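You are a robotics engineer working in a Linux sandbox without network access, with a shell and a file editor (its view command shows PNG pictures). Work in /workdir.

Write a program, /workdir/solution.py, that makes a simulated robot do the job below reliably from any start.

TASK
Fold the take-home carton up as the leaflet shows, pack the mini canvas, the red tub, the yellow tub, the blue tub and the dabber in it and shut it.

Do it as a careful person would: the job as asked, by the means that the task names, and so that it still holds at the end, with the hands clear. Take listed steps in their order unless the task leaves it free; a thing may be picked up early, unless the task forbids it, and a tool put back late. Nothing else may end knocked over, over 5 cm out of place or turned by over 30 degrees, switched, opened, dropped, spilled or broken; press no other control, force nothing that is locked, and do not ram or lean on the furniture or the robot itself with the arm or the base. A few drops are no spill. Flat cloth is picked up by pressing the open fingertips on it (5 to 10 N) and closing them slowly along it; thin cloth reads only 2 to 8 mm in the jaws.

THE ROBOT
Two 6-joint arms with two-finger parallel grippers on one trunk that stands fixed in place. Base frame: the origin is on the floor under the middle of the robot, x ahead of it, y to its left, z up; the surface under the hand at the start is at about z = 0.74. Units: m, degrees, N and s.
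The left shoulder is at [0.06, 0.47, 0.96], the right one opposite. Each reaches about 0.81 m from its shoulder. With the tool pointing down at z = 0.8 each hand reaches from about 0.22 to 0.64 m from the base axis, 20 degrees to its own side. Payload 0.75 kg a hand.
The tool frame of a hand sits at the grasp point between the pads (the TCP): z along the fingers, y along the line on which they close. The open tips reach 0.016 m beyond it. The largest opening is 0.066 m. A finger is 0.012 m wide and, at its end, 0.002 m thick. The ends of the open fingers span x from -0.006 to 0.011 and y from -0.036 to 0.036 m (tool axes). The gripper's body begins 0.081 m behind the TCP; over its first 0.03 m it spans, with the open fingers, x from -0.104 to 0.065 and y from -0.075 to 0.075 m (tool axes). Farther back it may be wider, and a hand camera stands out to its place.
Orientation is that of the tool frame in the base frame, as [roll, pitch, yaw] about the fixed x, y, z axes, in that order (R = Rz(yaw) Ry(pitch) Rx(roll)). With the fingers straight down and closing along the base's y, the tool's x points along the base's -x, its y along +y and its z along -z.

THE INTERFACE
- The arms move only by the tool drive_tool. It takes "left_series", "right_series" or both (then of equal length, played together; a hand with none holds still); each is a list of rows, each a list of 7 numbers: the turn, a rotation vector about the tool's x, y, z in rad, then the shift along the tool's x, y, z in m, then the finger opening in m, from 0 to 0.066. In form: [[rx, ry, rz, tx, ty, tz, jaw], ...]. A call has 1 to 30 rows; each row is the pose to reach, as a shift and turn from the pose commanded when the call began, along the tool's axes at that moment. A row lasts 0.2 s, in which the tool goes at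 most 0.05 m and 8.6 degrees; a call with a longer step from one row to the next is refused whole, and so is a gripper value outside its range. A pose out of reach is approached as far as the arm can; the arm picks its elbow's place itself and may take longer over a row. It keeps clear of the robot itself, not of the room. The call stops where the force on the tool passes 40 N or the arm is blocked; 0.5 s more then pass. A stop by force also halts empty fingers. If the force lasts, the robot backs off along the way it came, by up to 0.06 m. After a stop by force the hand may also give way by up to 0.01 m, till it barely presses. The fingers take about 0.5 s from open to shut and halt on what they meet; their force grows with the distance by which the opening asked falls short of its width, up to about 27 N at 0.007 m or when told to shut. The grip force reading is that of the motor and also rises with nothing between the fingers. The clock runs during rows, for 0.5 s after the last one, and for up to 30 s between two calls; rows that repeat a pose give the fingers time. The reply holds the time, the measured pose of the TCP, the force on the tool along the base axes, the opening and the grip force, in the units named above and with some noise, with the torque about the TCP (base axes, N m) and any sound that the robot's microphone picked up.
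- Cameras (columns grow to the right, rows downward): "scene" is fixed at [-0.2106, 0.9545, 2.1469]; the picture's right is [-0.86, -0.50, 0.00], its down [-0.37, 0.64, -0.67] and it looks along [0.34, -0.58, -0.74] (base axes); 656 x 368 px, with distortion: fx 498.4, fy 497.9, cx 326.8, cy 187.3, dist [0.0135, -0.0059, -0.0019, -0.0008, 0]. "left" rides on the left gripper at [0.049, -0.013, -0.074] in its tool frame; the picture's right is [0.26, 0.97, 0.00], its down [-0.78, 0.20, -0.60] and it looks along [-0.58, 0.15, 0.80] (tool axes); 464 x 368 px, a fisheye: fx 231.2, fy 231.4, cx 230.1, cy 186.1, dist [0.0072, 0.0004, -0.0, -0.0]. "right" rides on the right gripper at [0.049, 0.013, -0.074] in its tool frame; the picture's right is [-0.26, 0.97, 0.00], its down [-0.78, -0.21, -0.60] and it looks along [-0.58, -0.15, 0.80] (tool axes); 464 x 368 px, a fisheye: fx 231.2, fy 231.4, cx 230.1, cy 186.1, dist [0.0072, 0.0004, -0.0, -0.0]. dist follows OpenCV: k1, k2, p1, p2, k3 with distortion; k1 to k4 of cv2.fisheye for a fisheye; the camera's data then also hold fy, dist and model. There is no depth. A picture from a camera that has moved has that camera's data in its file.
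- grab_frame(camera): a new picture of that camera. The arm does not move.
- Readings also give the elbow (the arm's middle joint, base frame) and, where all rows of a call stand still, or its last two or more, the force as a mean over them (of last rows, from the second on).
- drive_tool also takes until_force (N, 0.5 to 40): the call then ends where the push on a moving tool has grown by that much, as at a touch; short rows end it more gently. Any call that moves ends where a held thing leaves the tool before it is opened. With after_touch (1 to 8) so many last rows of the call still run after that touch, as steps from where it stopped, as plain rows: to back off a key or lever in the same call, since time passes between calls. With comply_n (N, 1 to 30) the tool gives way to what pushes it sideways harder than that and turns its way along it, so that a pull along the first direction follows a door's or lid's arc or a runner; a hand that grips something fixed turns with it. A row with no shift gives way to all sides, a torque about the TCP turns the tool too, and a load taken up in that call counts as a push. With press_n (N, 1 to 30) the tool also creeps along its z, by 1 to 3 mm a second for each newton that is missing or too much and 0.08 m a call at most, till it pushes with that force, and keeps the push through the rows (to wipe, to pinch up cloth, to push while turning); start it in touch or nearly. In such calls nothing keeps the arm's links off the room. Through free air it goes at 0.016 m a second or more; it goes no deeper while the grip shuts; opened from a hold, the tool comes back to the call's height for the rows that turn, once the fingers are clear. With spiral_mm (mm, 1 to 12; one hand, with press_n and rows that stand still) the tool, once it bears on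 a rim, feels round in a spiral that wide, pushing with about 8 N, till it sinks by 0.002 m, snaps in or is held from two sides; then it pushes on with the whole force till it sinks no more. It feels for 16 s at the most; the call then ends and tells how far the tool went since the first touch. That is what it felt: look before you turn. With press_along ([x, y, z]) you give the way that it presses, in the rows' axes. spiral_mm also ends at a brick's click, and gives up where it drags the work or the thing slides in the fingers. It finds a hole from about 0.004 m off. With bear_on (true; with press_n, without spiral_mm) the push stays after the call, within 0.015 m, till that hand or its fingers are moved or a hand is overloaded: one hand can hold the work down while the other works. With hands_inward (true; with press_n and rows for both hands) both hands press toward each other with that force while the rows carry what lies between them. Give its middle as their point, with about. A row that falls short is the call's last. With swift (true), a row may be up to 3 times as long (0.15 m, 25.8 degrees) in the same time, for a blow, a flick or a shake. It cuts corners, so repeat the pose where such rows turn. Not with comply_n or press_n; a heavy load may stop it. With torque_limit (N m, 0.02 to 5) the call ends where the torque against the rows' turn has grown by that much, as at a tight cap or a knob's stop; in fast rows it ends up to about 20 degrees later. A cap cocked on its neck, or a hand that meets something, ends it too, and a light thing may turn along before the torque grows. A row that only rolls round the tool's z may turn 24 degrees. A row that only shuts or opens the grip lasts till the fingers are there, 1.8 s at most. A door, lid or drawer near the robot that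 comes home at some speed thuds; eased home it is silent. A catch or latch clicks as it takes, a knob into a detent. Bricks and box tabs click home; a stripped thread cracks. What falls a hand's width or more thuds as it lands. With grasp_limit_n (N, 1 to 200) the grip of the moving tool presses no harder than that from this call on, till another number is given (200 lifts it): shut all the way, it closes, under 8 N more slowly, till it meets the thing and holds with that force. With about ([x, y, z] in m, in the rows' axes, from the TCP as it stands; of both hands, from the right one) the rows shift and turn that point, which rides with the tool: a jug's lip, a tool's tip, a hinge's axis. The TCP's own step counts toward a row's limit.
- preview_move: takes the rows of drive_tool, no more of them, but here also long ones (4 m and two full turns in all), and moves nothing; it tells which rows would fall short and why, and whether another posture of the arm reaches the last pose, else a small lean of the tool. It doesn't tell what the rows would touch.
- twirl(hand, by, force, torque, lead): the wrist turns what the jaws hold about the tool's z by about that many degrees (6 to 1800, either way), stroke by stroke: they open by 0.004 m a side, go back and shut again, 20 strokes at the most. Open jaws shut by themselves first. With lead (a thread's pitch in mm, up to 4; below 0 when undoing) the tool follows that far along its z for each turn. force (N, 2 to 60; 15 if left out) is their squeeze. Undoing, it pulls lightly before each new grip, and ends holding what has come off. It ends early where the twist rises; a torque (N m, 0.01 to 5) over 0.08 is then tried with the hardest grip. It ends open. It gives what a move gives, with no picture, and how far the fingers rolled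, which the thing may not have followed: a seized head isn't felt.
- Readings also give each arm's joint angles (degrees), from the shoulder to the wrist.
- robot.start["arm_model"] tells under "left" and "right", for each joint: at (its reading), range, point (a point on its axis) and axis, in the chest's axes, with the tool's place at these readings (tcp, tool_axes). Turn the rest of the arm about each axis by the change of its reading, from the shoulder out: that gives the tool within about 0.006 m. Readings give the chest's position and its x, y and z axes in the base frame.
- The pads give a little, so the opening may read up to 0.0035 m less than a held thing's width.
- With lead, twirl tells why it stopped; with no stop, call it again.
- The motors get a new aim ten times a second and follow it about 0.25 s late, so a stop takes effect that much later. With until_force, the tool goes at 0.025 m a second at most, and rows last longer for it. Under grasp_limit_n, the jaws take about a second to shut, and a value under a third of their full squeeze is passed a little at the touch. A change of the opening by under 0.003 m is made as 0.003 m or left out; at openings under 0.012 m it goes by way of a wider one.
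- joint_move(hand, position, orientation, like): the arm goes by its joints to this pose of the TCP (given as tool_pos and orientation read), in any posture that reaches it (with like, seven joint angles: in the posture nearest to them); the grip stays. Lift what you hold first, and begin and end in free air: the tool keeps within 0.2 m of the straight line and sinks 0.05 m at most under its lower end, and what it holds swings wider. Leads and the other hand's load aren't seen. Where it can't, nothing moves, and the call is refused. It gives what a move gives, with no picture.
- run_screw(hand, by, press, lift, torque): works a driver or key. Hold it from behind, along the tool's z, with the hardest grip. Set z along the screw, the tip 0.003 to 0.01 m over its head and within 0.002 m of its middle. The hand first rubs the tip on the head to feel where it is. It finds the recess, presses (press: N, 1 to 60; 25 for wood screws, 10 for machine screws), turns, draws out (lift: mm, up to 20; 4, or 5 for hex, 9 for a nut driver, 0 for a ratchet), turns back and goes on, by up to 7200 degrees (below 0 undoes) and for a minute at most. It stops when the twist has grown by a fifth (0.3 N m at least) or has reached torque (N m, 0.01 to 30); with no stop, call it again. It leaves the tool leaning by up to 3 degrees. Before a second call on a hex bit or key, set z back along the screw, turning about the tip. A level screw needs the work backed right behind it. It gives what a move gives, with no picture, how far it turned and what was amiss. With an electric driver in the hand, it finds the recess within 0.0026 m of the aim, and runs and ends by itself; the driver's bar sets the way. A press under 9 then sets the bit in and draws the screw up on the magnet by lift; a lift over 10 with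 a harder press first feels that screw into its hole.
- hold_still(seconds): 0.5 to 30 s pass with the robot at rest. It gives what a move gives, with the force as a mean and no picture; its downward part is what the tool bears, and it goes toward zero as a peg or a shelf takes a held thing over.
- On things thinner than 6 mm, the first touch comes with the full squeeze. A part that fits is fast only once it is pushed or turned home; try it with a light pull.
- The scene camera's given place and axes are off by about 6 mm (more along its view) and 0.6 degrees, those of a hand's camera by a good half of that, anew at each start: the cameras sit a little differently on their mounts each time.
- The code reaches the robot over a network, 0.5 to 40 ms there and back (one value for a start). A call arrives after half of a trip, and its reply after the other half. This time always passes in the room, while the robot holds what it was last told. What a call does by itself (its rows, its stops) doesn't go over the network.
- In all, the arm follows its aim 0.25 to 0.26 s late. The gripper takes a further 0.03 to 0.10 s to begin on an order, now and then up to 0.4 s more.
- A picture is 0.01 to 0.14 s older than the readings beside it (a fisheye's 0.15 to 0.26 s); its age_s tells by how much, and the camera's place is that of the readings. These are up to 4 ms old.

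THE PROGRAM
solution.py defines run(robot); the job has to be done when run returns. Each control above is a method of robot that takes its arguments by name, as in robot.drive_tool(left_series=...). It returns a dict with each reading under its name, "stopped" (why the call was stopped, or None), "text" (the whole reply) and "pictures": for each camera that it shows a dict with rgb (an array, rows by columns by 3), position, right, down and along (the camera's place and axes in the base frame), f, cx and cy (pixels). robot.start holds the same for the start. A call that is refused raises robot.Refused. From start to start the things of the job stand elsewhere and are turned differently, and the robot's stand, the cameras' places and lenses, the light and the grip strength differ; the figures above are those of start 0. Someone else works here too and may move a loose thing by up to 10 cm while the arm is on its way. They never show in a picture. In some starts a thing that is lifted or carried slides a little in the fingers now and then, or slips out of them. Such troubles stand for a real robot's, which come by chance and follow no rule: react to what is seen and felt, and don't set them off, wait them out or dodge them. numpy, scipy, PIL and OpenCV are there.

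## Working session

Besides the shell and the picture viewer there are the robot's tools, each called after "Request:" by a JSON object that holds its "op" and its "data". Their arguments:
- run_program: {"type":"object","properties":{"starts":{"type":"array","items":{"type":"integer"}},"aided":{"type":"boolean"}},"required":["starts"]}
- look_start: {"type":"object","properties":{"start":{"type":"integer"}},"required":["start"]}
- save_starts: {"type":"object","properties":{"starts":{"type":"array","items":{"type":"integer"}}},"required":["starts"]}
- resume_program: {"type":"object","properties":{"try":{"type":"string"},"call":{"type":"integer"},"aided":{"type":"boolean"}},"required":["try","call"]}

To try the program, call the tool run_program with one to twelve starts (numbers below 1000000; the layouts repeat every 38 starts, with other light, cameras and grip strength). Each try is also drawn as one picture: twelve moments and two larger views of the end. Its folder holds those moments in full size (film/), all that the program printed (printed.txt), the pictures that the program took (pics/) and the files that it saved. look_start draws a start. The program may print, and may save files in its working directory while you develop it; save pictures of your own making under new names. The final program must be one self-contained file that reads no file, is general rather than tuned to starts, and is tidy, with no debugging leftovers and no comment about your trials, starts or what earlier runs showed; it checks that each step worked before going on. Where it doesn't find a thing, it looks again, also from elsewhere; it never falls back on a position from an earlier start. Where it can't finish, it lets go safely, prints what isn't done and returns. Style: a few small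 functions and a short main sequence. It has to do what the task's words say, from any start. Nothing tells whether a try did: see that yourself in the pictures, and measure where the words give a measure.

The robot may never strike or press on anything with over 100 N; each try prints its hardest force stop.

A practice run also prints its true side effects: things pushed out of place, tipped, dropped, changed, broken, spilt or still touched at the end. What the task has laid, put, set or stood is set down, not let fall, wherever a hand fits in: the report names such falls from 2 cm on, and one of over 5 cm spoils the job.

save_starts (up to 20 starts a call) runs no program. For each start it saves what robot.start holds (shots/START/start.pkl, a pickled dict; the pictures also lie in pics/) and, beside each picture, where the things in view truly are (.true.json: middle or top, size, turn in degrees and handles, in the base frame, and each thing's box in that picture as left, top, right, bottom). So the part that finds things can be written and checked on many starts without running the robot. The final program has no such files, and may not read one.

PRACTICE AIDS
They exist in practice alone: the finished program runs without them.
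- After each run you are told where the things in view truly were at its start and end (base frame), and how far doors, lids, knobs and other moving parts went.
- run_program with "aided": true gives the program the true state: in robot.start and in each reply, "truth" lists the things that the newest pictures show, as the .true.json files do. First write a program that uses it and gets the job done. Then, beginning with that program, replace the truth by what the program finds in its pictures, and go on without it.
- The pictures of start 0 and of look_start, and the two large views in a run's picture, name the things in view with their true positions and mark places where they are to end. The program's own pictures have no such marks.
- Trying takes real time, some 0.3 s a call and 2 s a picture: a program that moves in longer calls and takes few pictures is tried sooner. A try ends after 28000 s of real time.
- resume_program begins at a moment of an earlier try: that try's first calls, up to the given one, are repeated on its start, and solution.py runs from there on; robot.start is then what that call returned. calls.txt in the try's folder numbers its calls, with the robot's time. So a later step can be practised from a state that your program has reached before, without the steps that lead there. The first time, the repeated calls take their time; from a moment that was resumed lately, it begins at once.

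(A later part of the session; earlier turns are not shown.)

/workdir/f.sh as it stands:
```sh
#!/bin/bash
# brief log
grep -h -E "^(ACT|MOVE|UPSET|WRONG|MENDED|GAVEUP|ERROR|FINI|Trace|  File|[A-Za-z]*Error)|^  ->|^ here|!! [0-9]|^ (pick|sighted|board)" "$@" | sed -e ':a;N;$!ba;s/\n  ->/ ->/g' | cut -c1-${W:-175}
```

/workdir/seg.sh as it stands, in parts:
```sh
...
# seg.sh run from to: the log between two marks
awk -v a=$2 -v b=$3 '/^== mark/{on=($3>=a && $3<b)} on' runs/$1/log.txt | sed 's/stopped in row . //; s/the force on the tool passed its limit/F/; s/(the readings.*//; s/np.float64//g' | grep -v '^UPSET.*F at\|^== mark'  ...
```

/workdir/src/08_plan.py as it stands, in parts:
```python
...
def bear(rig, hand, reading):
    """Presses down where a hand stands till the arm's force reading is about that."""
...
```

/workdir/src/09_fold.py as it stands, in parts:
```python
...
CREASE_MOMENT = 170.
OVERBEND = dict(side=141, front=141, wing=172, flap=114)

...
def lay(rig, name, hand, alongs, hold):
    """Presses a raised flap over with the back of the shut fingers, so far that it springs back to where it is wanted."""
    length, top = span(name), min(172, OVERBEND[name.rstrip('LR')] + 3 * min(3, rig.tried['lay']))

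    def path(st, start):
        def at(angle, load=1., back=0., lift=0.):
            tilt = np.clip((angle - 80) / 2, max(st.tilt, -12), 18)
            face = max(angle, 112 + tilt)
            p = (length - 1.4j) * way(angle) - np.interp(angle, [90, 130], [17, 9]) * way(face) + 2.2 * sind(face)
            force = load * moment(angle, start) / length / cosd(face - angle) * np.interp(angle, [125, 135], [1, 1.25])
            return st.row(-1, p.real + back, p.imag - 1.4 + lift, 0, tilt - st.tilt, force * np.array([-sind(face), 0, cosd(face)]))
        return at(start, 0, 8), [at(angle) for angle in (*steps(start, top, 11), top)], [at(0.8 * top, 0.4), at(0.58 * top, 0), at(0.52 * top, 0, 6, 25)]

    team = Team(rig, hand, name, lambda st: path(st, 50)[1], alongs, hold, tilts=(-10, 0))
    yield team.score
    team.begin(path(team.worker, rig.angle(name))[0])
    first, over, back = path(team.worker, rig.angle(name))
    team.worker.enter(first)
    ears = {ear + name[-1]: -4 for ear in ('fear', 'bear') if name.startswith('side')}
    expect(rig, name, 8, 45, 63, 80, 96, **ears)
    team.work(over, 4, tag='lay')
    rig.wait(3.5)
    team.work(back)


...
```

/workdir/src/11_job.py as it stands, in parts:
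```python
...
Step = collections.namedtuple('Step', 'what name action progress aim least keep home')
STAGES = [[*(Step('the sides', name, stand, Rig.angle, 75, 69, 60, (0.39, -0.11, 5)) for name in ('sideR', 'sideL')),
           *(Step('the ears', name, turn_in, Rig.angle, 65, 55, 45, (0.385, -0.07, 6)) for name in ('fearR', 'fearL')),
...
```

```bash
cd /workdir && ls scratch/marks/a330.pkl && python3 sim/go.py - "**layout(8),off=1,mu_f=.7,mu_c=.45,resume='a330',opts=dict(log=1,touch=1,until=335,id='z',view=dict(az=-170,el=20,width=.3,size=(420,300)))" 2>&1 | cut -c1-260; cat sim/states.py | head -40
```

```text
scratch/marks/a330.pkl
== mark 330 front
ACT front roll_front 10.0
 stances front r along 0 lean 0 tilt 0 side -1 score 11.5; front l along 0 lean 0 tilt 30 side -1 score 10.0;
 see 333 rl 0.80 0.67x152 0.80x328 
 see 338 r 0.67 0.67x138 top+5 inner-5
 #340 over | r [-2 -127  52] e[-2 2 -0] F[-4 -6 7] gap 53.7/0 | hold 24 | front=57 top=59 sideL=75 fearL=91 bearL=95 sideR=76 fearR=89 bearR=95 | [0.407, -0.054, 0.741] -3 0
       l:m>base[2,-2,-16] r:p>inner[0,1,0]
 #341 over | r [-2 -97 48] e[-2 1 -1] F[-4 -7 7] gap 48.2/0 | hold 24 | front=74 top=67 inner=3 | [0.407, -0.054, 0.741] -3 0
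       l:m>base[2,-3,-15] r:p>inner[0,1,-1]
 #342 over | r [-2 -88 49] e[-1 -3 -1] F[-1 -3 -3] gap 42.9/1 | hold 23 | front=82 fearL=99 fearR=98 | [0.407, -0.054, 0.741] -3 0
       l:m>base[2,-2,-15] r:p>inner[0,0,-2] r:m>front[1,4,-1]
 #343 over | r [-0 -86 46] e[-0 -1 -1] F[-0 -0 -1] gap 32.9/1 | hold 23 | front=87 top=80 inner=7 sideL=85 fearL=110 sideR=86 fearR=108 | [0.408, -0.054, 0.741] -3 0
       l:m>base[2,-1,-16] r:p>inner[1,1,-5] inner>fearL[-1,0,-2] inner>fearR[1,0,-2]
 #344 over | r [1 -85 47] e[1 -2 10] F[-8 -10 20] gap 30.0/0 | hold 23 | front=91 top=85 inner=10 sideL=90 fearL=113 sideR=90 fearR=111 | [0.408, -0.054, 0.741] -3 0
       l:m>base[1,-2,-16] r:p>inner[4,6,-15] top>sideL[-8,3,0] top>sideR[3,2,0] inner>fearL[0,1,-11] inner>fearR[0,0,-5]
 #345 over | r [2 -83 48] e[2 -1 36] F[-14 -17 40] gap 28.2/0 | hold 23 | top=83 inner=13 | [0.408, -0.054, 0.741] -3 0
       l:m>base[1,-2,-16] r:p>inner[11,14,-36] front>fearL[0,6,0] front>fearR[0,7,0] top>sideL[-20,1,1] top>sideR[8,0,0] inner>sideL[-3,0,1] inner>fearL[-2,-1,-33] inner>fearR[1,0,-12]
   !! 346 force
UPSET 346 force
 see 353 lr 0.92 0.93x178 0.92x328 top-17 inner+16
  -> 353 t=341 [ 0.409 -0.046] -3 top=36(52) inner=16(0)
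== mark 353 end
wall 12.4 peak 47
EARS=dict(sideL=75,sideR=75,fearL=98,fearR=98,bearL=98,bearR=98)
EARS2=dict(sideL=66,sideR=66,fearL=85,fearR=85,bearL=85,bearR=85)
def E(S,e=85,**k): return dict(sideL=S,sideR=S,fearL=e,fearR=e,bearL=e,bearR=e,**k)
def TRAY(**k): return dict(sideL=89,sideR=89,fearL=89,fearR=89,bearL=89,bearR=89,front=90,top=90,inner=90,**k)
def PRE(**k): return dict(sideL=88,sideR=89,fearL=85,fearR=86,bearL=85,bearR=85,front=14,**k)
def CAM(S=94,e=-40,**k): return dict(sideL=S,sideR=S,fearL=e,fearR=e,bearL=e,bearR=e,**k)

import json,glob as _g
EDGES=[.258,.205,.255,.35,.254,.307,.278,.25,.268,.264,.257,.257,.23,.257,.21,.268,.307,.275,.275,.268]
def layout(n):
    import numpy as np
    T={}
    for f in _g.glob(f'/workdir/shots/{n}/pics/*.true.json'): T.update({t['name']:t for t in json.load(open(f))['things']})
    items={k:(*T[k]['centre'][:2],T[k]['yaw']) for k in ('mini canvas','red tub','yellow tub','blue tub','dabber') if k in T}
    c=T['take-home carton']; B=[]
    for names in (('red tub','yellow tub','blue tub'),('mini canvas','dabber')):
        P=np.array([items[k][:2] for k in names if k in items])
        if len(P)>1:
            d=P[-1]-P[0]
            if len(P)==3: d=max((a-b for a in P for b in P),key=np.linalg.norm)
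            B.append((*P.mean(0),np.degrees(np.arctan2(d[1],d[0]))-90))
    return dict(C=(*c['centre'][:2],c['yaw']),items=items,boards=B,edge=EDGES[n])
```

```bash
cd /workdir && for d in runs/03[4-9]_* runs/040_*; do if grep -q "roll_front" $d/log.txt 2>/dev/null; then echo "== $d"; W=150 ./f.sh $d/log.txt | grep -E "side[LR] lay|fear[LR] fold|roll_front|^UPSET" | grep -B6 -A1 roll_front | grep -v '^--' | sed 's/stopped in row . //; s/the force on the tool passed its limit/F/; s/(the readings[^)]*)//' | cut -c1-150| tail -9; fi; done 2>/dev/null | head -120; grep -n "OVERBEND" old/*/09_fold.py | head
```

```text
== runs/038_start1
ACT sideL lay 7.5
ACT fearR fold_ear 5.1 -> 144 t=164 [ 0.41  -0.083] -1 fearR=84(83) bearR=-14(-15)
ACT fearL fold_ear 4.7 -> 181 t=225 [ 0.388 -0.09 ] 12 fearL=82(83)
ACT front roll_front 10.0
UPSET 261 (right hand): F at 40 N ; the commanded pose is 
ACT front roll_front -2.8
UPSET 280 (right hand): F at 46 N ; the commanded pose is 
ACT front roll_front -2.7
UPSET 304 (right hand): the held thing left the tool; the commanded pose is now the measured one
== runs/038_start11
UPSET 314 (right hand): F at 44 N ; the commanded pose is 
ACT front roll_front -4.3
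UPSET 333 (right hand): F at 40 N ; the commanded pose is 
ACT front roll_front -5.6
UPSET 352 (right hand): F at 43 N ; the commanded pose is 
ACT front roll_front -6.2
UPSET 371 (right hand): F at 44 N ; the commanded pose is 
ACT front roll_front -2.9
UPSET 418 the carton does not look as expected -> 427 t=582 [ 0.534 -0.028] 5 top=90(80) inner=90(99)
== runs/038_start14
ACT sideR lay 10.4
ACT sideL lay 6.8 -> 139 t=163 [ 0.392 -0.099] -6 inner=4(nan) sideL=88(85) fearL=-16(-14) bearL=-8(-14)
ACT fearR fold_ear 5.5 -> 155 t=181 [ 0.395 -0.102] -7 fearR=84(84)
ACT fearL fold_ear 4.7
ACT front roll_front 9.0
UPSET 261 (right hand): F at 40 N ; the commanded pose is 
ACT front roll_front -4.1
UPSET 285 (right hand): the held thing left the tool; the commanded pose is now the measured one -> 291 t=385 [ 0.429 -0.038] -12 fro
== runs/038_start7
ACT front roll_front 2.2
UPSET 328 (right hand): F at 40 N ; the commanded pose is 
ACT front roll_front -6.1 -> 360 t=489 [0.418 0.019] -12 front=18(16) top=15(25) inner=5(-0)
ACT front roll_front 4.9
UPSET 374 (right hand): F at 40 N ; the commanded pose is 
ACT front roll_front -3.1
UPSET 393 (right hand): F at 43 N ; the commanded pose is 
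ACT front roll_front -1.8
UPSET 502 (left hand): F at 43 N ; the commanded pose is n
== runs/038_start8
ACT sideR lay 10.2
ACT sideL lay 10.9
ACT fearR fold_ear 5.0 -> 205 t=225 [ 0.414 -0.1  ] -1 inner=7(0) sideR=79(81) fearR=82(82) bearR=-9(-25)
ACT fearL fold_ear -1.0
ACT front roll_front 9.3 -> 326 t=413 [ 0.405 -0.072] -12 front=4(6) inner=3(-1) sideL=85(nan)
ACT front roll_front 9.3 -> 373 t=472 [ 0.407 -0.072] -12 front=5(7)
ACT front roll_front 6.6
UPSET 394 (right hand): the held thing left the tool; the commanded pose is now the measured one -> 400 t=507 [ 0.407 -0.07 ] -12 fro
== runs/039_start7
ACT front roll_front 10.6
UPSET 74 (right hand): the arm was blocked (hand on something outside); the commanded pose is now the measured one
```

```bash
cd /workdir && cp -r src old/src_041b && sed -i 's/OVERBEND = dict(side=141,/OVERBEND = dict(side=151,/; s/expect(rig, name, 8, 45, 63, 80, 96, \*\*ears)/expect(rig, name, 8, 45, 63, 83, 96, **ears)/' src/09_fold.py && sed -i "s/stand, Rig.angle, 75, 69, 60, (0.39, -0.11, 5)/stand, Rig.angle, 79, 72, 60, (0.39, -0.11, 5)/" src/11_job.py && GREP='^(ACT|MOVE|UPSET|WRONG|MENDED|GAVEUP|ERROR|FINI)|Error|!!|^  ->' W=120 timeout 570 python3 sim/batch.py - "off=1,mu_f=.7,mu_c=.45,opts=dict(log=0,nopack=1,until=700)" "**layout(8)" "**layout(13)" | sed -e ':a;N;$!ba;s/\n     ->/ ->/g' | cut -c1-170
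```

```text
--0 **layout(8): t=682 at [ 0.383 -0.092] 0 peak 43 front=90 top=91 inner=91 back=90 lid=92 flap=86 sideL=90 fearL=90 bearL=92 wingL=95 sideR=90 fearR=90 bearR=92 wingR=9
   ACT sideR start_flap 5.0 -> 27 t=21 [ 0.376 -0.054] -5 sideR=17(16)
   ACT sideR scoop 4.4 -> 47 t=41 [ 0.375 -0.056] -6 sideR=47(47)
   ACT sideR lay 8.1 -> 66 t=63 [ 0.377 -0.057] -6 sideR=77(76)
   ACT sideR lay 8.4 -> 85 t=81 [ 0.378 -0.057] -5
   MOVE carry [ 0.39 -0.11] 5 -> 95 t=91 [ 0.393 -0.106] 2
   ACT sideL start_flap 4.3 -> 116 t=110 [ 0.395 -0.108] 3 sideL=21(21)
   ACT sideL scoop 4.6 -> 136 t=127 [ 0.396 -0.109] 3 sideL=49(49)
   ACT sideL lay 7.8 -> 154 t=146 [ 0.397 -0.111] 3 sideL=77(78)
   ACT sideL lay 7.8 -> 172 t=165 [ 0.397 -0.112] 3
   ACT fearR fold_ear 7.5 -> 190 t=182 [ 0.397 -0.112] 2 fearR=89(89)
   ACT fearL fold_ear 4.5 -> 207 t=198 [ 0.4  -0.11] 3 fearL=92(91)
   MOVE carry [ 0.385 -0.07 ] 6 -> 216 t=208 [ 0.385 -0.07 ] 6
   ACT bearR fold_ear 6.9 -> 235 t=226 [ 0.385 -0.07 ] 6 bearR=96(96)
   MOVE carry [ 0.405 -0.05 ] -4 -> 245 t=238 [ 0.406 -0.048] -4
   ACT bearL fold_ear 5.0 -> 263 t=256 [ 0.407 -0.049] -4 bearL=95(95)
   ACT front start_flap 13.3 -> 282 t=274 [ 0.405 -0.05 ] -5
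   ACT front start_flap 12.3 -> 302 t=293 [ 0.405 -0.049] -5 front=12(13)
   ACT front scoop 13.6 -> 323 t=312 [ 0.405 -0.049] -5 front=46(46)
   ACT front crease_lip 5.3 -> 335 t=330 [ 0.408 -0.049] -5 top=52(52)
   ACT front roll_front 10.0
      !! 351 force
   UPSET 351 force -> 358 t=351 [ 0.413 -0.047] -5 top=63(52) inner=-2(8)
   ACT front roll_front 10.3
      !! 378 heard: click, click -> 393 t=384 [ 0.413 -0.048] -5 front=90(90) top=90(90) inner=90(90) sideL=89(90) sideR=90(90)
   MOVE carry [ 0.365 -0.17 ] -10 -> 403 t=395 [ 0.364 -0.17 ] -11
   ACT wingL start_flap 4.9 -> 423 t=413 [ 0.366 -0.169] -10 wingL=12(12)
   ACT wingL scoop 5.0 -> 443 t=433 [ 0.367 -0.168] -10 wingL=49(49)
   ACT wingL lay 9.9 -> 462 t=454 [ 0.367 -0.167] -11 wingL=95(95)
   MOVE carry [ 0.385 -0.15 ] 0 -> 472 t=465 [ 0.385 -0.147] 0
   ACT wingR start_flap 4.1
   WRONG 480 {'wingL': -25}
   WRONG 482 {'wingL': -25} -> 492 t=484 [ 0.379 -0.15 ] 1 wingR=14(14)
   ACT wingR scoop 6.6 -> 513 t=503 [ 0.379 -0.148] 1 wingR=47(47)
   ACT wingR lay 9.7 -> 533 t=525 [ 0.379 -0.147] 2 wingR=96(95)
   ACT flap start_flap 9.7 -> 553 t=543 [ 0.379 -0.148] 2 flap=13(13)
   ACT flap scoop 6.3 -> 574 t=562 [ 0.38  -0.147] 2 flap=49(49)
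   ACT flap lay 9.0 -> 591 t=581 [ 0.381 -0.147] 2 flap=63(62)
   MOVE carry [ 0.385 -0.085] 0 -> 600 t=591 [ 0.385 -0.083] 1
   ACT back lift_lid 10.2 -> 616 t=607 [ 0.385 -0.084] 0 back=12(12) lid=-5(-5)
   ACT back raise_back 9.6
      !! hits 629 {('left:rail', 'lid'): 0.8} -> 633 t=629 [ 0.385 -0.083] 0 back=40(41)
   ACT back raise_back 10.6
      !! hits 646 {('left:rail', 'lid'): 1.1} -> 650 t=649 [ 0.386 -0.083] 0 flap=68(63)
   ACT lid shut 13.6 -> 679 t=681 [ 0.386 -0.095] 1 back=96(90) lid=84(92) flap=68(86) bearL=91(92)
   FINISHED
--1 **layout(13): t=672 at [ 0.383 -0.093] 1 peak 49 front=90 top=91 inner=91 back=90 lid=92 flap=86 sideL=90 fearL=90 bearL=92 wingL=95 sideR=90 fearR=90 bearR=92 wingR=
   MOVE slide [ 0.41 -0.11] -5 -> 18 t=14 [ 0.399 -0.098] -3
   ACT sideR start_flap 5.6 -> 39 t=33 [ 0.399 -0.099] -3 sideR=17(17)
   ACT sideR scoop 1.8 -> 59 t=51 [ 0.399 -0.1  ] -3 sideR=49(49)
   ACT sideR lay 11.1 -> 78 t=71 [ 0.4   -0.102] -3 sideR=78(77)
   ACT sideR lay 11.2 -> 97 t=91 [ 0.4   -0.103] -3
   ACT sideL start_flap 4.6 -> 117 t=110 [ 0.402 -0.104] -2 sideL=16(16)
   ACT sideL scoop 4.4 -> 138 t=128 [ 0.404 -0.105] -2 sideL=49(49)
   ACT sideL lay 8.7 -> 156 t=147 [ 0.405 -0.106] -2 sideL=77(78)
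   ACT sideL lay 8.7 -> 174 t=166 [ 0.405 -0.108] -3
   ACT fearR fold_ear 6.5 -> 192 t=183 [ 0.407 -0.109] -3 fearR=89(89)
   ACT fearL fold_ear 5.4 -> 209 t=199 [ 0.408 -0.107] -2 fearL=87(87)
   MOVE carry [ 0.345 -0.11 ] 6 -> 219 t=210 [ 0.345 -0.105] 4
   ACT bearR fold_ear 6.9 -> 237 t=230 [ 0.345 -0.104] 4 bearR=96(96)
   MOVE carry [ 0.405 -0.11 ] -4 -> 246 t=239 [ 0.405 -0.113] -2
   ACT bearL fold_ear 5.4 -> 265 t=258 [ 0.405 -0.114] -3 bearL=96(96)
   ACT front start_flap 8.3 -> 285 t=275 [ 0.404 -0.114] -3 front=6(6)
   ACT front scoop 9.1 -> 306 t=295 [ 0.404 -0.114] -3 front=46(46)
   ACT front crease_lip 5.5 -> 318 t=313 [ 0.406 -0.113] -4 top=52(52)
   ACT front roll_front 8.9
      !! 334 force
   UPSET 334 force -> 341 t=335 [ 0.411 -0.112] -3 top=39(52) inner=18(7)
   ACT front roll_front 7.6
      !! 362 heard: click, click -> 377 t=370 [ 0.412 -0.113] -3 front=89(90) top=93(90) inner=88(90) sideL=90(90) sideR=90(90)
   MOVE carry [ 0.385 -0.17 ] -10 -> 386 t=380 [ 0.386 -0.171] -10
   MOVE carry [ 0.385 -0.19 ] 0 -> 396 t=390 [ 0.385 -0.189] 0
   ACT wingL start_flap 4.7 -> 416 t=408 [ 0.386 -0.188] 0 wingL=25(24)
   ACT wingL scoop 4.7 -> 437 t=426 [ 0.387 -0.186] 0 wingL=46(47)
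   ACT wingL lay 3.9 -> 456 t=447 [ 0.386 -0.184] 0 wingL=95(95)
   MOVE carry [ 0.385 -0.15 ] 0 -> 466 t=457 [ 0.385 -0.148] 0
   ACT wingR start_flap 4.1
   WRONG 474 {'wingL': -26}
   WRONG 476 {'wingL': -26} -> 486 t=475 [ 0.38  -0.151] 1 wingR=16(15)
   ACT wingR scoop 6.6 -> 507 t=495 [ 0.38  -0.148] 2 wingR=44(44)
   ACT wingR lay 7.1 -> 527 t=517 [ 0.382 -0.148] 3 wingR=97(95)
   ACT flap start_flap 9.4 -> 548 t=535 [ 0.381 -0.149] 3 flap=14(14)
   ACT flap scoop 6.3 -> 568 t=554 [ 0.381 -0.148] 3 flap=48(49)
   ACT flap lay 9.0 -> 585 t=573 [ 0.382 -0.148] 3 flap=63(63)
   MOVE carry [ 0.385 -0.085] 0 -> 594 t=582 [ 0.385 -0.083] 1
   ACT back lift_lid 7.7 -> 610 t=599 [ 0.385 -0.084] 0 back=12(12) lid=-5(-5)
   ACT back raise_back 2.8
      !! hits 622 {('left:rail', 'lid'): 0.6} -> 626 t=621 [ 0.384 -0.085] 1 back=39(41)
   ACT back raise_back 10.6
      !! hits 639 {('left:rail', 'lid'): 0.8, ('left:rail', 'flap'): 2.6} -> 643 t=640 [ 0.385 -0.084] 0 flap=67(63)
   ACT lid shut 13.6 -> 671 t=671 [ 0.386 -0.096] 1 back=96(90) lid=84(92) flap=68(86) bearL=91(92)
   FINISHED
```

```bash
cd /workdir && python3 sim/go.py - "**layout(8),off=1,mu_f=.7,mu_c=.45,resume='a_47',opts=dict(log=1,touch=1,until=50,id='z')" 2>&1 | cut -c1-220; grep -n "rest\|yield\|M0\|plast" sim/sim.py | cut -c1-220
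```

```text
== mark 47 sideR
ACT sideR lay 8.1
 stances sideR r along -60 lean 8 tilt 0 side -1 score 9.5; sideR l along 40 lean -42 tilt 0 side -1 score 8.1;
 see 50 rl 0.94 0.93x143 0.94x346 
 see 55 r 0.93 0.93x144 
 #58 lay | r [110 -55 34] e[-1 0 1] F[7 4 -5] gap 0.0/16 | hold 24 | sideR=76 | [0.376, -0.056, 0.741] -5 0
       l:p>base[1,-1,-8] l:m>base[1,-1,-7] r:p>sideR[-2,1,-1]
 #59 lay | r [76 -56 35] e[-1 -0 -2] F[8 5 -6] gap 0.0/16 | hold 24 | sideR=120 | [0.376, -0.056, 0.741] -5 0
       l:p>base[1,-1,-8] l:m>base[1,-1,-7] r:p>sideR[-3,0,-1]
 #60 lay | r [65 -56 26] e[6 -1 4] F[4 1 6] gap 0.0/18 | hold 23 | sideR=141 | [0.376, -0.056, 0.741] -5 0
       l:p>base[1,-1,-8] l:m>base[1,-1,-7] r:m>sideR[-3,0,-4] base>fearR[0,0,4] base>bearR[0,0,5] front>fearR[0,0,1] back>bearR[0,0,1]
 see 66 lr 0.93 0.93x245 0.93x404 
  -> 66 t=63 [ 0.376 -0.057] -6 sideR=77(76)
== mark 66 end
wall 15.4 peak 28
12:DEF=dict(mu_f=.9,mu_t=.45,mu_c=.5,M0=.15,ear=1,limit=172,neg=-100,lid_latch=0,setk=.52,kp=[58,175,150,60,37,10.4],fr=[.2,2.6,1.3,.6,.25,.13],sag=.76,off=0.,edge=.28,C=(.40,-.08,0.),seed=0,items=None,boards=None)
75:        s.My=np.array([P['M0']*LEN[n[:4]]/187*(P['ear'] if 'ear' in n else 1) for n in s.names])
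76:        s.hi=np.full(14,14.); s.lo=np.full(14,-14.); s.rest=np.zeros(14); s.latched=False
86:            i=s.names.index(n); s.d.qpos[s.ca[i]]=np.radians(a); s.rest[i]=min(a,46) if a==90 and n in('front','top','inner') else a
87:            if a>0: s.hi[i]=s.rest[i]/.6+14
96:        s.rest=np.where(th>s.rest,np.maximum(s.rest,np.where(th>14,up,th-14)),np.minimum(s.rest,np.where(th<-14,dn,th+28-14*(th<0))))
97:        span=np.where(th>s.rest,np.maximum(14,np.maximum(th-s.rest,np.where(s.rest>0,s.rest/.6+14-s.rest,14))),np.maximum(14,np.maximum(s.rest-th,np.where(s.rest<0,-s.rest/.6+14+s.rest,28))))
98:        stiff=s.My/np.radians(span); rest=s.rest.copy()
101:        if s.latched: rest[i]=90; stiff[i]=[10,3,3]
102:        s.m.jnt_stiffness[s.cj]=stiff; s.m.qpos_spring[s.ca]=np.radians(rest)
219:    def restore(s,st):
```

```bash
cd /workdir && grep -h -A9 "ACT side. lay" runs/040_start[0-9]*/log.txt runs/039_start[0-9]*/log.txt | grep -E "lay \||->" | cut -c1-190 | head -40
```

```text
 #55 lay | r [-109 -49  35] e[2 1 2] F[-10 -6  7] gap 0.0/18 | hold 19 | sideL=79 | [0.452, -0.072, 0.741] 16.0 0
 #56 lay | r [-77 -48 32] e[0 1 -3] F[-12 -5  5] gap 0.0/18 | hold 22 | sideL=124 | [0.452, -0.072, 0.741] 16.0 0
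 #57 lay | r [-69 -48 26] e[-5 2 -1] F[-19 -6  9] gap 0.0/19 | hold 20 | sideL=138 fearL=-5 bearL=-5 | [0.452, -0.072, 0.741] 16.0 0
  -> 63 t=69 [ 0.447 -0.079] 15 sideL=80(79)
 #98 lay | r [113 -44 37] e[4 -3 3] F[11 6 -2] gap 0.0/20 | hold 24 | sideR=70 | [0.398, -0.154, 0.741] -17.0 0
 #99 lay | r [78 -43 38] e[1 -3 2] F[9 4 0] gap 0.0/21 | hold 28 | sideR=116 | [0.398, -0.154, 0.741] -17.0 0
 #100 lay | r [66 -40 28] e[3 -0 -0] F[6 0 10] gap 0.0/20 | hold 27 | sideR=137 fearR=-4 bearR=-4 | [0.398, -0.154, 0.741] -17.0 0
  -> 106 t=117 [ 0.399 -0.156] -17 sideR=80(79)
 #95 lay | r [-107 -41  37] e[4 -1 4] F[-12 -3  8] gap 0.0/21 | hold 24 | sideL=79 | [0.483, -0.09, 0.741] 22.0 0
 #96 lay | r [-76 -40 36] e[1 0 -1] F[-11 -2  7] gap 0.0/21 | hold 26 | sideL=120 | [0.483, -0.09, 0.741] 22.0 0
 #97 lay | r [-66 -39 27] e[-3 1 -0] F[-16 -3 10] gap 0.0/21 | hold 27 | sideL=137 fearL=-5 bearL=-5 | [0.483, -0.09, 0.741] 22.0 0
  -> 103 t=112 [ 0.477 -0.089] 21 sideL=79(79)
```

```bash
cd /workdir && cp old/src_041b/09_fold.py old/src_041b/11_job.py src/ && grep -n "damping\|frictionloss" sim/sim.py | cut -c1-260 | head; for f in runs/03[0-8]_*/log.txt; do grep -H -E "^ #[0-9]+ (over|roll) " $f | grep -E "fear" | sed 's/runs.//; s/.log.txt//; s/| \[0.*//; s/gap [0-9./]*//; s/| hold [0-9]*//' | cut -c1-200; done | head -50
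```

```text
25:        def J(i,ax): return f'<joint name="{h}{i}" axis="{ax}" damping="{P["kp"][i]*.1}" armature="{[.1,.395,.383,.14,.02,.01][i]}" frictionloss="{P["fr"][i]}" solreffriction=".004 1" solimpfriction=".99 .999 .001"/>'
27:        fing=''.join(f'<body name="{h}f{n}" gravcomp="1">{I(.05,i=1e-5)}<joint name="{h}f{n}" type="slide" axis="0 {s} 0" range="-.0005 .0331" armature=".2" damping="150"/>{g("finger"+n,f"""type="mesh" mesh="f{n}" """,col,P["mu_f"])}{box("root"+n,(-25,22),(
46:           f'><joint name="{n}" pos="{S(hp)}" axis="{S(ax)}" range="{P["neg"]} {100 if n in("top","inner") and P.get("stiff_top") else P["limit"]}" armature="3e-5" damping=".004" stiffness="1" frictionloss="{.012*LEN[n[:4]]/187}" solreflimit=".004 1" solimp
59:        B.append(f'<body name="{name}" pos="{x} {y} .7565" quat="{S(quat(rot([0,0,1],yaw)))}"><joint type="free" armature="1e-5" damping="1e-4"/>'+''.join(f'<geom name="{name}{"."*k}" {g} mass=".015" contype="1" conaffinity="15" rgba="{c} 1" friction=".5"/>
038_start1: #256 over | r [-1 -120  76] e[-1 5 -0] F[-4 -6 3]   | front=68 top=13 inner=6 fearL=85 
038_start1: #257 over | r [-5 -109  56] e[-5 4 -1] F[2 -0 5]   | front=89 top=11 fearL=90 fearR=90 
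038_start1: #258 over | r [1 -92 58] e[1 -2 -2] F[-5 -8 5]   | front=95 top=19 inner=10 fearL=125 fearR=113 
038_start1: #259 over | r [3 -82 57] e[3 -0 5] F[-1 -4 -1]   | front=98 top=28 inner=12 fearL=134 sideR=77 fearR=140 
038_start1: #260 over | r [4 -83 55] e[4 2 6] F[-1 0 5]   | front=95 top=52 fearL=116 fearR=115 
038_start1: #275 over | r [-0 -104  75] e[-5 4 -0] F[2 -0 5]   | front=70 top=47 inner=1 sideL=90 fearL=88 fearR=86 
038_start1: #276 over | r [4 -97 64] e[-1 4 3] F[-5 -6 6]   | front=83 top=45 fearR=88 
038_start1: #277 over | r [14 -86 69] e[9 -2 10] F[-10 -17 21]   | front=92 fearL=116 fearR=102 
038_start1: #278 over | r [17 -85 62] e[12 -2 12] F[-4 -6 9]   | top=50 fearL=102 fearR=96 
038_start1: #279 over | r [18 -85 55] e[13 1 10] F[-1 -8 28]   | top=70 inner=5 fearL=93 fearR=99 
038_start1: #294 over | r [-6 -108  74] e[-1 -0 -2] F[-5 -5 5]   | front=69 top=47 inner=1 fearL=88 fearR=86 
038_start1: #295 over | r [-6 -94 67] e[-1 6 6] F[-5 -6 9]   | front=85 top=49 fearR=89 
038_start1: #296 over | r [-2 -90 53] e[2 -5 -5] F[-6 -11  7]   | front=90 fearL=90 fearR=95 
038_start1: #297 over | r [-1 -89 46] e[4 -5 -3] F[1 -2 -3]   | top=71 inner=5 fearL=92 fearR=98 
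038_start1: #298 over | r [-2 -91 42] e[4 -5 -3] F[-1 -5 8]   | top=94 inner=9 fearR=96 
038_start1: #299 over | r [-4 -87 24] e[1 -4 0] F[1 -6 11]   | top=98 inner=40 fearR=92 
038_start11: #219 over | r [-5 -119  74] e[-5 6 -1] F[-4 -7 3]   | front=64 top=22 inner=9 fearL=84 
038_start11: #220 over | r [-4 -107  56] e[-4 5 -0] F[1 0 4]   | front=86 fearL=89 
038_start11: #221 over | r [0 -92 56] e[0 -2 -5] F[-6 -9 5]   | front=94 top=24 fearL=121 fearR=102 
038_start11: #222 over | r [2 -81 55] e[2 1 2] F[-2 -4 -1]   | front=99 top=31 inner=13 fearL=134 fearR=127 
038_start11: #223 over | r [3 -82 56] e[3 3 7] F[-1 -1 5]   | front=97 top=44 fearL=120 fearR=120 
038_start11: #239 over | r [-8 -107  58] e[-3 5 1] F[1 1 3]   | front=23 top=18 inner=1 sideL=75 fearL=82 sideR=75 fearR=88 
038_start11: #266 over | r [-7 -111  58] e[-2 3 1] F[1 1 4]   | front=82 top=33 inner=6 fearL=87 
038_start11: #267 over | r [-4 -92 60] e[0 -0 -1] F[-7 -5 4]   | front=93 fearL=101 fearR=101 
038_start11: #268 over | r [-3 -86 55] e[2 -3 1] F[-1 -3 -1]   | top=45 inner=10 fearL=109 fearR=109 
038_start11: #269 over | r [-2 -87 55] e[3 -1 6] F[-2 -2 6]   | front=95 top=52 inner=12 sideL=76 fearL=116 fearR=116 
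038_start11: #284 over | r [4 -81 56] e[-0 4 4] F[0 -4 -5]   | front=64 top=28 inner=4 fearL=82 sideR=78 fearR=88 
038_start11: #285 over | r [1 -70 55] e[-3 5 1] F[-3 -8 6]   | front=86 fearL=89 
038_start11: #286 over | r [-2 -96 37] e[-7 -5 -14] F[1 -2 3]   | front=65 top=-2 inner=-1 sideL=74 fearL=83 sideR=76 
038_start11: #288 over | r [9 -85 14] e[4 -2 1] F[-5 -11  9]   | front=83 fearL=87 
038_start11: #289 over | r [9 -81 14] e[4 1 11] F[-9 -16 16]   | front=90 top=-5 inner=-3 fearL=90 fearR=90 
038_start11: #309 over | r [-1 -121  79] e[-1 3 3] F[-5 -5 2]   | front=75 fearL=84 
038_start11: #310 over | r [-3 -110  58] e[-3 2 1] F[0 1 4]   | front=91 top=16 inner=3 fearL=94 fearR=93 
038_start11: #311 over | r [2 -93 59] e[2 -2 -1] F[-5 -7 5]   | front=95 top=27 inner=6 fearL=109 fearR=112 
038_start11: #312 over | r [3 -84 56] e[3 -2 2] F[-1 -4 -1]   | front=98 top=38 inner=9 fearL=127 fearR=132 
038_start11: #313 over | r [3 -86 54] e[4 -1 5] F[0 -2 4]   | top=46 sideL=71 fearL=130 fearR=137 
038_start11: #328 over | r [-0 -121  78] e[-5 3 2] F[1 1 3]   | front=64 top=24 inner=1 fearL=82 fearR=88 
038_start11: #329 over | r [ 1 -113  58] e[-4 -0 1] F[1 2 2]   | front=80 top=27 fearL=86 
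038_start11: #330 over | r [7 -87 62] e[2 3 1] F[-4 -6 4]   | front=92 top=29 fearL=99 fearR=99 
038_start11: #331 over | r [8 -83 56] e[2 -0 2] F[-1 -2 -1]   | front=94 top=38 inner=5 sideL=74 fearL=105 fearR=106 
038_start11: #332 over | r [9 -89 52] e[5 -4 3] F[-1 -3 2]   | top=46 inner=7 sideL=76 fearL=107 fearR=109 
038_start11: #347 over | r [-12 -103  75] e[-7 4 -2] F[2 2 3]   | front=70 top=28 inner=1 fearL=84 sideR=77 fearR=88 
038_start11: #348 over | r [-3 -99 62] e[1 1 0] F[-5 -5 3]   | front=80 top=30 fearL=87 
038_start11: #349 over | r [-4 -83 59] e[1 1 1] F[-6 -6 5]   | front=88 top=34 fearL=92 fearR=92 
038_start11: #350 over | r [-2 -90 49] e[3 -7 -1] F[-1 -3 -1]   | front=91 top=40 inner=5 sideL=79 fearL=97 fearR=98 
038_start11: #351 over | r [-3 -87 47] e[2 -2 2] F[-3 -6 15]   | front=93 top=57 inner=6 fearL=106 sideR=80 fearR=106 
038_start11: #366 over | r [-9 -100  77] e[-9 6 1] F[1 2 3]   | front=71 top=31 inner=2 sideL=81 fearL=86 fearR=88 
038_start11: #367 over | r [-0 -97 63] e[-0 3 1] F[-5 -5 4]   | front=81 top=33 fearL=88 
038_start11: #368 over | r [0 -82 58] e[0 1 0] F[-5 -6 5]   | front=88 top=38 fearL=92 fearR=92 
038_start11: #369 over | r [6 -87 50] e[6 -4 0] F[-2 -2 1]   | front=91 top=48 inner=5 fearL=98 fearR=98 
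```

```bash
cd /workdir && cat > scratch/roll.sh <<'EOF'
#!/bin/bash
GREP=${GREP:-'^(UPSET|GAVEUP|ERROR)|Error|click'} W=${W:-110} python3 sim/batch.py - "C=(.40,-.08,0),edge=.26,off=1,mu_f=.7,mu_c=.45,opts=dict(log=1,touch=1,first='front',until=8)" \
 "fold=E(75,90,front=40,top=52),seed=1" "fold=E(78,90,front=14,top=52),seed=2" "fold=E(79,84,front=14,top=55),seed=3" "fold=E(76,84,front=40,top=45),seed=4" \
 "fold=E(75,88,front=14,top=58),seed=5,mu_c=.6" "fold=E(79,82,front=14,top=42),seed=6,mu_c=.6" "fold=E(72,85,front=14,top=52),seed=7" "fold=E(80,92,front=35,top=52),seed=8" "$@" | sed -e ':a;N;$!ba;s/\n   / | /g' | sed 's/bear.=[0-9]* //g; s/at \[.*peak/peak/; s/fold=//' | cut -c1-230
EOF
chmod +x scratch/roll.sh; time scratch/roll.sh
```

```text
--0 E(75,90,front=40,top=52),seed=1: t=22 peak 50 front=46 top=52 sideL=75 fearL=90 sideR=75 fearR=90 | UPSET 18 force
--1 E(78,90,front=14,top=52),seed=2: t=30 peak 40 front=46 top=52 sideL=78 fearL=90 sideR=78 fearR=90 | UPSET 25 force
--2 E(79,84,front=14,top=55),seed=3: t=45 peak 36 front=90 top=90 inner=90 sideL=90 fearL=90 sideR=90 fearR=90 |    !! 33 heard: click, click
--3 E(76,84,front=40,top=45),seed=4: t=34 peak 34 front=90 top=90 inner=90 sideL=90 fearL=90 sideR=90 fearR=90 |    !! 26 heard: click, click
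--4 E(75,88,front=14,top=58),seed=5,mu_c=.6: t=30 peak 41 front=46 top=58 sideL=75 fearL=88 sideR=75 fearR=88 | UPSET 26 force
--5 E(79,82,front=14,top=42),seed=6,mu_c=.6: t=17 peak 16 front=13 top=53 sideL=79 fearL=82 sideR=79 fearR=82 bearR=82
--6 E(72,85,front=14,top=52),seed=7: t=29 peak 41 front=46 top=52 sideL=72 fearL=85 sideR=72 fearR=85 | UPSET 25 force
--7 E(80,92,front=35,top=52),seed=8: t=22 peak 48 front=44 top=52 inner=8 sideL=80 fearL=92 sideR=80 fearR=92 | UPSET 18 force
real	1m1.203s
user	1m53.614s
sys	0m3.357s
```

```bash
cd /workdir && for k in 1 4 6; do grep -A1 " over " scratch/batch$k.txt | sed 's/| hold [0-9]*//; s/| \[0.*//; s/l:.>base[^ ]* //g; s/bear.=[0-9]* //g' | sed -e ':a;N;$!ba;s/\n      / ::/g' | cut -c1-270; echo; done
```

```text
 #20 over | r [-1 -123  49] e[-1 2 -0] F[-4 -6 7] gap 56.1/0  | front=61 top=61 inner=2 fearL=90 fearR=90  :: r:p>inner[-1,1,0]
 #21 over | r [-1 -98 46] e[-1 -1 -1] F[-0 -1 -4] gap 46.5/0  | front=76 top=73 inner=5 fearL=92 fearR=92  :: r:p>inner[0,1,-2]
 #22 over | r [-1 -88 47] e[-1 -3 -2] F[-1 -2 -3] gap 40.3/1  | front=83 sideL=80 fearL=103 sideR=80 fearR=103  :: r:p>inner[1,1,-2] r:m>front[0,1,-1]
 #23 over | r [0 -86 46] e[0 -1 -1] F[-0 -0 -2] gap 32.8/1  | front=87 top=83 inner=7 sideL=87 fearL=109 sideR=87 fearR=109  :: r:p>inner[1,1,-5] inner>fearL[0,0,-1] inner>fearR[0,0,-1]
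 #24 over | r [1 -87 49] e[1 -4 12] F[-9 -11 23] gap 29.9/0  | top=88 inner=11 sideL=91 fearL=107 sideR=91 fearR=107  :: r:p>inner[5,8,-18] top>sideL[-5,2,0] top>sideR[5,2,0] inner>sideL[-2,1,0] inner>fearL[0,0,-10] inner>sideR[2,1,0] inner>fearR[0,0,-10]

 #21 over | r [ 1 -119  48] e[1 4 1] F[-4 -5 7] gap 57.6/0  | front=59 top=68 inner=2 fearL=88 fearR=88  :: r:p>inner[0,1,0]
 #22 over | r [1 -99 46] e[1 -2 -0] F[-0 -0 -4] gap 45.2/0  | front=68 top=82 inner=5 fearL=96 fearR=96  :: r:p>inner[0,1,-2]
 #23 over | r [1 -91 47] e[1 -6 -1] F[-1 -3 -2] gap 39.1/2  | front=76 sideL=78 fearL=107 sideR=78 fearR=107  :: r:p>inner[1,-1,-3] r:m>front[1,4,-2]
 #24 over | r [2 -83 48] e[2 2 3] F[-4 -5 14] gap 28.2/4  | front=91 sideL=87 fearL=125 sideR=87 fearR=125  :: r:p>inner[1,-2,-9] r:m>front[-1,3,1] inner>fearL[-2,-1,-3] inner>fearR[2,-1,-3]
 #25 over | r [3 -84 52] e[3 -1 30] F[-12 -13 36] gap 28.6/0  |  :: r:p>inner[8,11,-32] front>fearL[-5,8,0] front>fearR[5,8,0] inner>fearL[-5,-3,-16] inner>fearR[5,-3,-16]

 #20 over | r [-2 -124  49] e[-2 2 -0] F[-4 -6 7] gap 55.5/0  | front=59 top=60 inner=2 fearL=85 fearR=85  :: r:p>inner[0,1,0]
 #21 over | r [-2 -98 47] e[-2 0 -1] F[-0 -1 -4] gap 47.0/0  | front=75 top=69 inner=4 fearL=94 fearR=94  :: r:p>inner[0,1,-2]
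 #22 over | r [-2 -88 48] e[-1 -3 -1] F[-2 -3 -3] gap 41.2/2  | front=80 top=72 sideL=75 fearL=104 sideR=75 fearR=104  :: r:p>inner[1,0,-2] r:m>front[1,4,-1]
 #23 over | r [-0 -84 47] e[-0 0 1] F[-1 -0 -1] gap 32.9/1  | front=88 top=78 inner=6 sideL=83 fearL=117 sideR=83 fearR=117  :: r:p>inner[2,1,-6] inner>fearL[-1,0,-2] inner>fearR[1,0,-2]
 #24 over | r [1 -84 49] e[1 -1 12] F[-9 -10 23] gap 30.0/0  | top=87 sideL=90 fearL=121 sideR=90 fearR=121  :: r:p>inner[6,7,-18] top>sideL[-5,2,0] top>sideR[5,2,0] inner>fearL[0,1,-7] inner>fearR[0,1,-7]
```

```bash
cd /workdir && grep -h -E " lay \|.*side[LR]=1[345]" runs/0*/log.txt | sed 's/| \[0.*//; s/gap [0-9./]*//' | awk '{print}' | cut -c1-150 | sort -t= -k2 | tail -32; echo; grep -A14 "ACT sideL lay" runs/038_start14/log.txt | cut -c1-200; grep -h -E "^  ->.*side[LR]=(8[2-9]|9)" runs/03[4-9]*/log.txt | grep -v front | cut -c1-150 | head -20
```

```text
 #65 lay | r [68 -56 29] e[12 -1 11] F[9 2 12]  | hold 26 | sideR=139 fearR=-7 bearR=-7 
 #80 lay | r [64 -57 29] e[9 -1 10] F[8 0 12]  | hold 30 | sideR=139 fearR=-7 bearR=-7 
 #130 lay | r [68 -57 28] e[12 -2 12] F[6 0 13]  | hold 22 | sideR=139 fearR=-8 bearR=-8 
 #141 lay | r [69 -55 26] e[13 -0 9] F[8 -0 14]  | hold 27 | sideR=139 fearR=-8 bearR=-8 
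 #56 lay | r [66 -36 29] e[11 -1 12] F[8 1 13]  | hold 13 | sideR=140 fearR=-8 bearR=-8 
 #69 lay | r [64 -55 24] e[9 -0 7] F[10 4 13]  | hold 34 | sideR=142 fearR=-14 bearR=-14 
 #119 lay | r [-63 -53 23] e[-7 2 6] F[-17 -11 19]  | hold 25 | sideL=143 fearL=-14 bearL=-14 
 #124 lay | r [-66 -52 23] e[-10  4  6] F[-14 -12 21]  | hold 24 | sideL=143 fearL=-14 bearL=-14 
 #133 lay | r [-66 -33 21] e[-10  3  5] F[-13 -14 22]  | hold 21 | sideL=143 fearL=-14 bearL=-14 
 #115 lay | r [-67 -55 27] e[-8 1 2] F[-13 -5 17]  | hold 27 | sideL=143 fearL=-14 bearL=-14 fearR=-30 
 #66 lay | r [66 -56 26] e[10 -1 8] F[9 -1 12]  | hold 26 | sideR=143 fearR=-17 bearR=-17 
 #71 lay | r [64 -57 24] e[9 -2 8] F[7 -4 15]  | hold 26 | sideR=143 fearR=-17 bearR=-17 
 #121 lay | r [-63 -53 24] e[-7 2 7] F[-14 -9 24]  | hold 21 | sideL=144 fearL=-17 bearL=-17 
 #292 lay | r [-63 -65 23] e[-7 0 6] F[-21 -6 24]  | hold 19 | sideL=144 fearL=-17 bearL=-17 
 #180 lay | r [-62 -54 23] e[-7 1 7] F[-15 -10 25]  | hold 26 | sideL=144 fearL=-18 bearL=-18 
 #90 lay | r [-65 -33 23] e[-8 2 6] F[-15 -10 25]  | hold 23 | sideL=144 fearL=-18 bearL=-18 
 #119 lay | r [65 -57 25] e[9 -2 8] F[9 0 12]  | hold 24 | sideR=144 fearR=-18 bearR=-18 
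 #158 lay | r [66 -57 24] e[10 -2 7] F[10 2 12]  | hold 27 | sideR=144 fearR=-18 bearR=-18 
 #79 lay | r [61 -56 25] e[5 -1 6] F[4 -0 13]  | hold 30 | sideR=144 fearR=-18 bearR=-18 
 #83 lay | r [64 -57 26] e[8 -1 10] F[3 -6 20]  | hold 26 | sideR=144 fearR=-18 bearR=-18 
 #131 lay | r [66 -57 25] e[10 -2 8] F[8 0 16]  | hold 21 | sideR=144 fearR=-19 bearR=-19 
 #142 lay | r [66 -55 24] e[10 -0 7] F[14 4 11]  | hold 29 | sideR=144 fearR=-19 bearR=-19 
 #81 lay | r [61 -57 25] e[6 -1 7] F[5 0 12]  | hold 28 | sideR=144 fearR=-19 bearR=-19 
 #120 lay | r [-63 -54 22] e[-6 2 5] F[-12 -8 16]  | hold 26 | sideL=145 fearL=-23 bearL=-23 
 #125 lay | r [-65 -52 22] e[-9 4 5] F[-11 -10 20]  | hold 23 | sideL=145 fearL=-24 bearL=-24 
 #134 lay | r [-66 -33 20] e[-9 3 4] F[-10 -10 20]  | hold 22 | sideL=145 fearL=-24 bearL=-24 
 #57 lay | r [63 -36 25] e[7 -1 8] F[6 -3 15]  | hold 14 | sideR=145 fearR=-22 bearR=-22 
 #122 lay | r [-62 -53 22] e[-6 3 5] F[-11 -6 21]  | hold 22 | sideL=148 fearL=-30 bearL=-30 
 #293 lay | r [-62 -65 21] e[-6 0 4] F[-16 -4 20]  | hold 20 | sideL=148 fearL=-30 bearL=-30 
 #91 lay | r [-63 -33 21] e[-7 2 4] F[-11 -7 20]  | hold 22 | sideL=148 fearL=-30 bearL=-30 
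 #181 lay | r [-61 -54 21] e[-5 1 5] F[-10 -6 22]  | hold 26 | sideL=148 fearL=-32 bearL=-32 
 #116 lay | r [-65 -55 24] e[-9 1 5] F[-16 -9 26]  | hold 26 | sideL=149 fearL=-33 bearL=-33 

ACT sideL lay 6.8
 stances sideL r along -40 lean -8 tilt 0 side -1 score 6.8; sideL l along 60 lean 42 tilt 0 side -1 score 10.6;
 see 125 rl 0.90 0.86x84 0.90x245 
 see 129 r 0.36 0.36x82 
 #131 lay | r [-111 -37  35] e[3 -2 2] F[-4 -1 -5] gap 0.0/26 | hold 21 | sideL=74 | [0.396, -0.098, 0.741] -4.0 0
 #132 lay | r [-78 -37 34] e[2 -1 -2] F[-9 -8 5] gap 0.0/25 | hold 22 | sideL=119 | [0.396, -0.098, 0.741] -4.0 0
 #133 lay | r [-66 -33 21] e[-10  3  5] F[-13 -14 22] gap 0.0/25 | hold 21 | sideL=143 fearL=-14 bearL=-14 | [0.397, -0.098, 0.741] -4.0 0
 #134 lay | r [-66 -33 20] e[-9 3 4] F[-10 -10 20] gap 0.0/27 | hold 22 | sideL=145 fearL=-24 bearL=-24 | [0.397, -0.098, 0.741] -4.0 0
 see 139 lr 0.84 0.87x199 0.84x310 bearL+6
  -> 139 t=163 [ 0.392 -0.099] -6 inner=4(nan) sideL=88(85) fearL=-16(-14) bearL=-8(-14)
DONE sideL 163
== mark 139 fearR
ACT fearR fold_ear 5.5
 stances sideR r along -93 lean 8 tilt -15 side 1 score 13.3; sideR l along 56 lean -30 tilt 12 side 1 score 5.5;
 see 142 rl 0.79 0.76x152 0.79x290 inner+4 bearL+6
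  -> 87 t=98 [ 0.392 -0.074] 9 sideR=87(nan) fearR=-15(nan) bearR=-8(nan)
  -> 76 t=83 [ 0.398 -0.077] -1 sideR=84(85) fearR=-15(-15) bearR=-8(-15)
  -> 127 t=142 [ 0.406 -0.078] -1 inner=5(-0) sideL=90(89) fearL=-37(-35) bearL=-35(-35)
  -> 164 t=204 [ 0.388 -0.089] 11 sideL=86(87)
  -> 286 t=382 [ 0.42  -0.035] -10 top=38(45) inner=20(1) fearL=88(86) sideR=85(nan)
  -> 62 t=66 [ 0.392 -0.135] -1 sideR=89(89) fearR=-37(-36) bearR=-37(-36)
  -> 96 t=108 [ 0.397 -0.14 ] -2 sideL=91(89) fearL=-36(-33) bearL=-33(-33)
  -> 116 t=131 [ 0.399 -0.137] -3 sideR=83(82) fearR=88(88)
  -> 133 t=152 [ 0.399 -0.139] -1 inner=4(0) sideL=84(83) fearL=83(82)
  -> 88 t=97 [ 0.396 -0.095] -7 sideR=87(88) fearR=-33(-32) bearR=-32(-32)
  -> 105 t=119 [ 0.391 -0.092] -6 sideL=9(9)
  -> 139 t=163 [ 0.392 -0.099] -6 inner=4(nan) sideL=88(85) fearL=-16(-14) bearL=-8(-14)
  -> 165 t=205 [ 0.385 -0.091] 9 sideL=83(84)
  -> 201 t=249 [ 0.379 -0.095] 10 sideR=82(82) bearR=97(97)
  -> 301 t=400 [ 0.381 -0.168] 0 top=90(80) inner=90(99) sideL=91(89)
  -> 528 t=670 [ 0.39  -0.172] 0 top=89(80) inner=89(99) sideL=87(89)
  -> 74 t=77 [ 0.415 -0.079] -2 sideR=85(83) fearR=-11(-10) bearR=-8(-10)
  -> 128 t=144 [ 0.434 -0.087] 0 sideL=84(84) fearL=-12(-12) bearL=-12(-12)
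  -> 86 t=96 [ 0.381 -0.076] 7 sideR=86(87) fearR=-31(-30) bearR=-31(-30)
  -> 121 t=138 [ 0.393 -0.076] 9 sideL=92(90) fearL=-38(-37) bearL=-38(-38)
```

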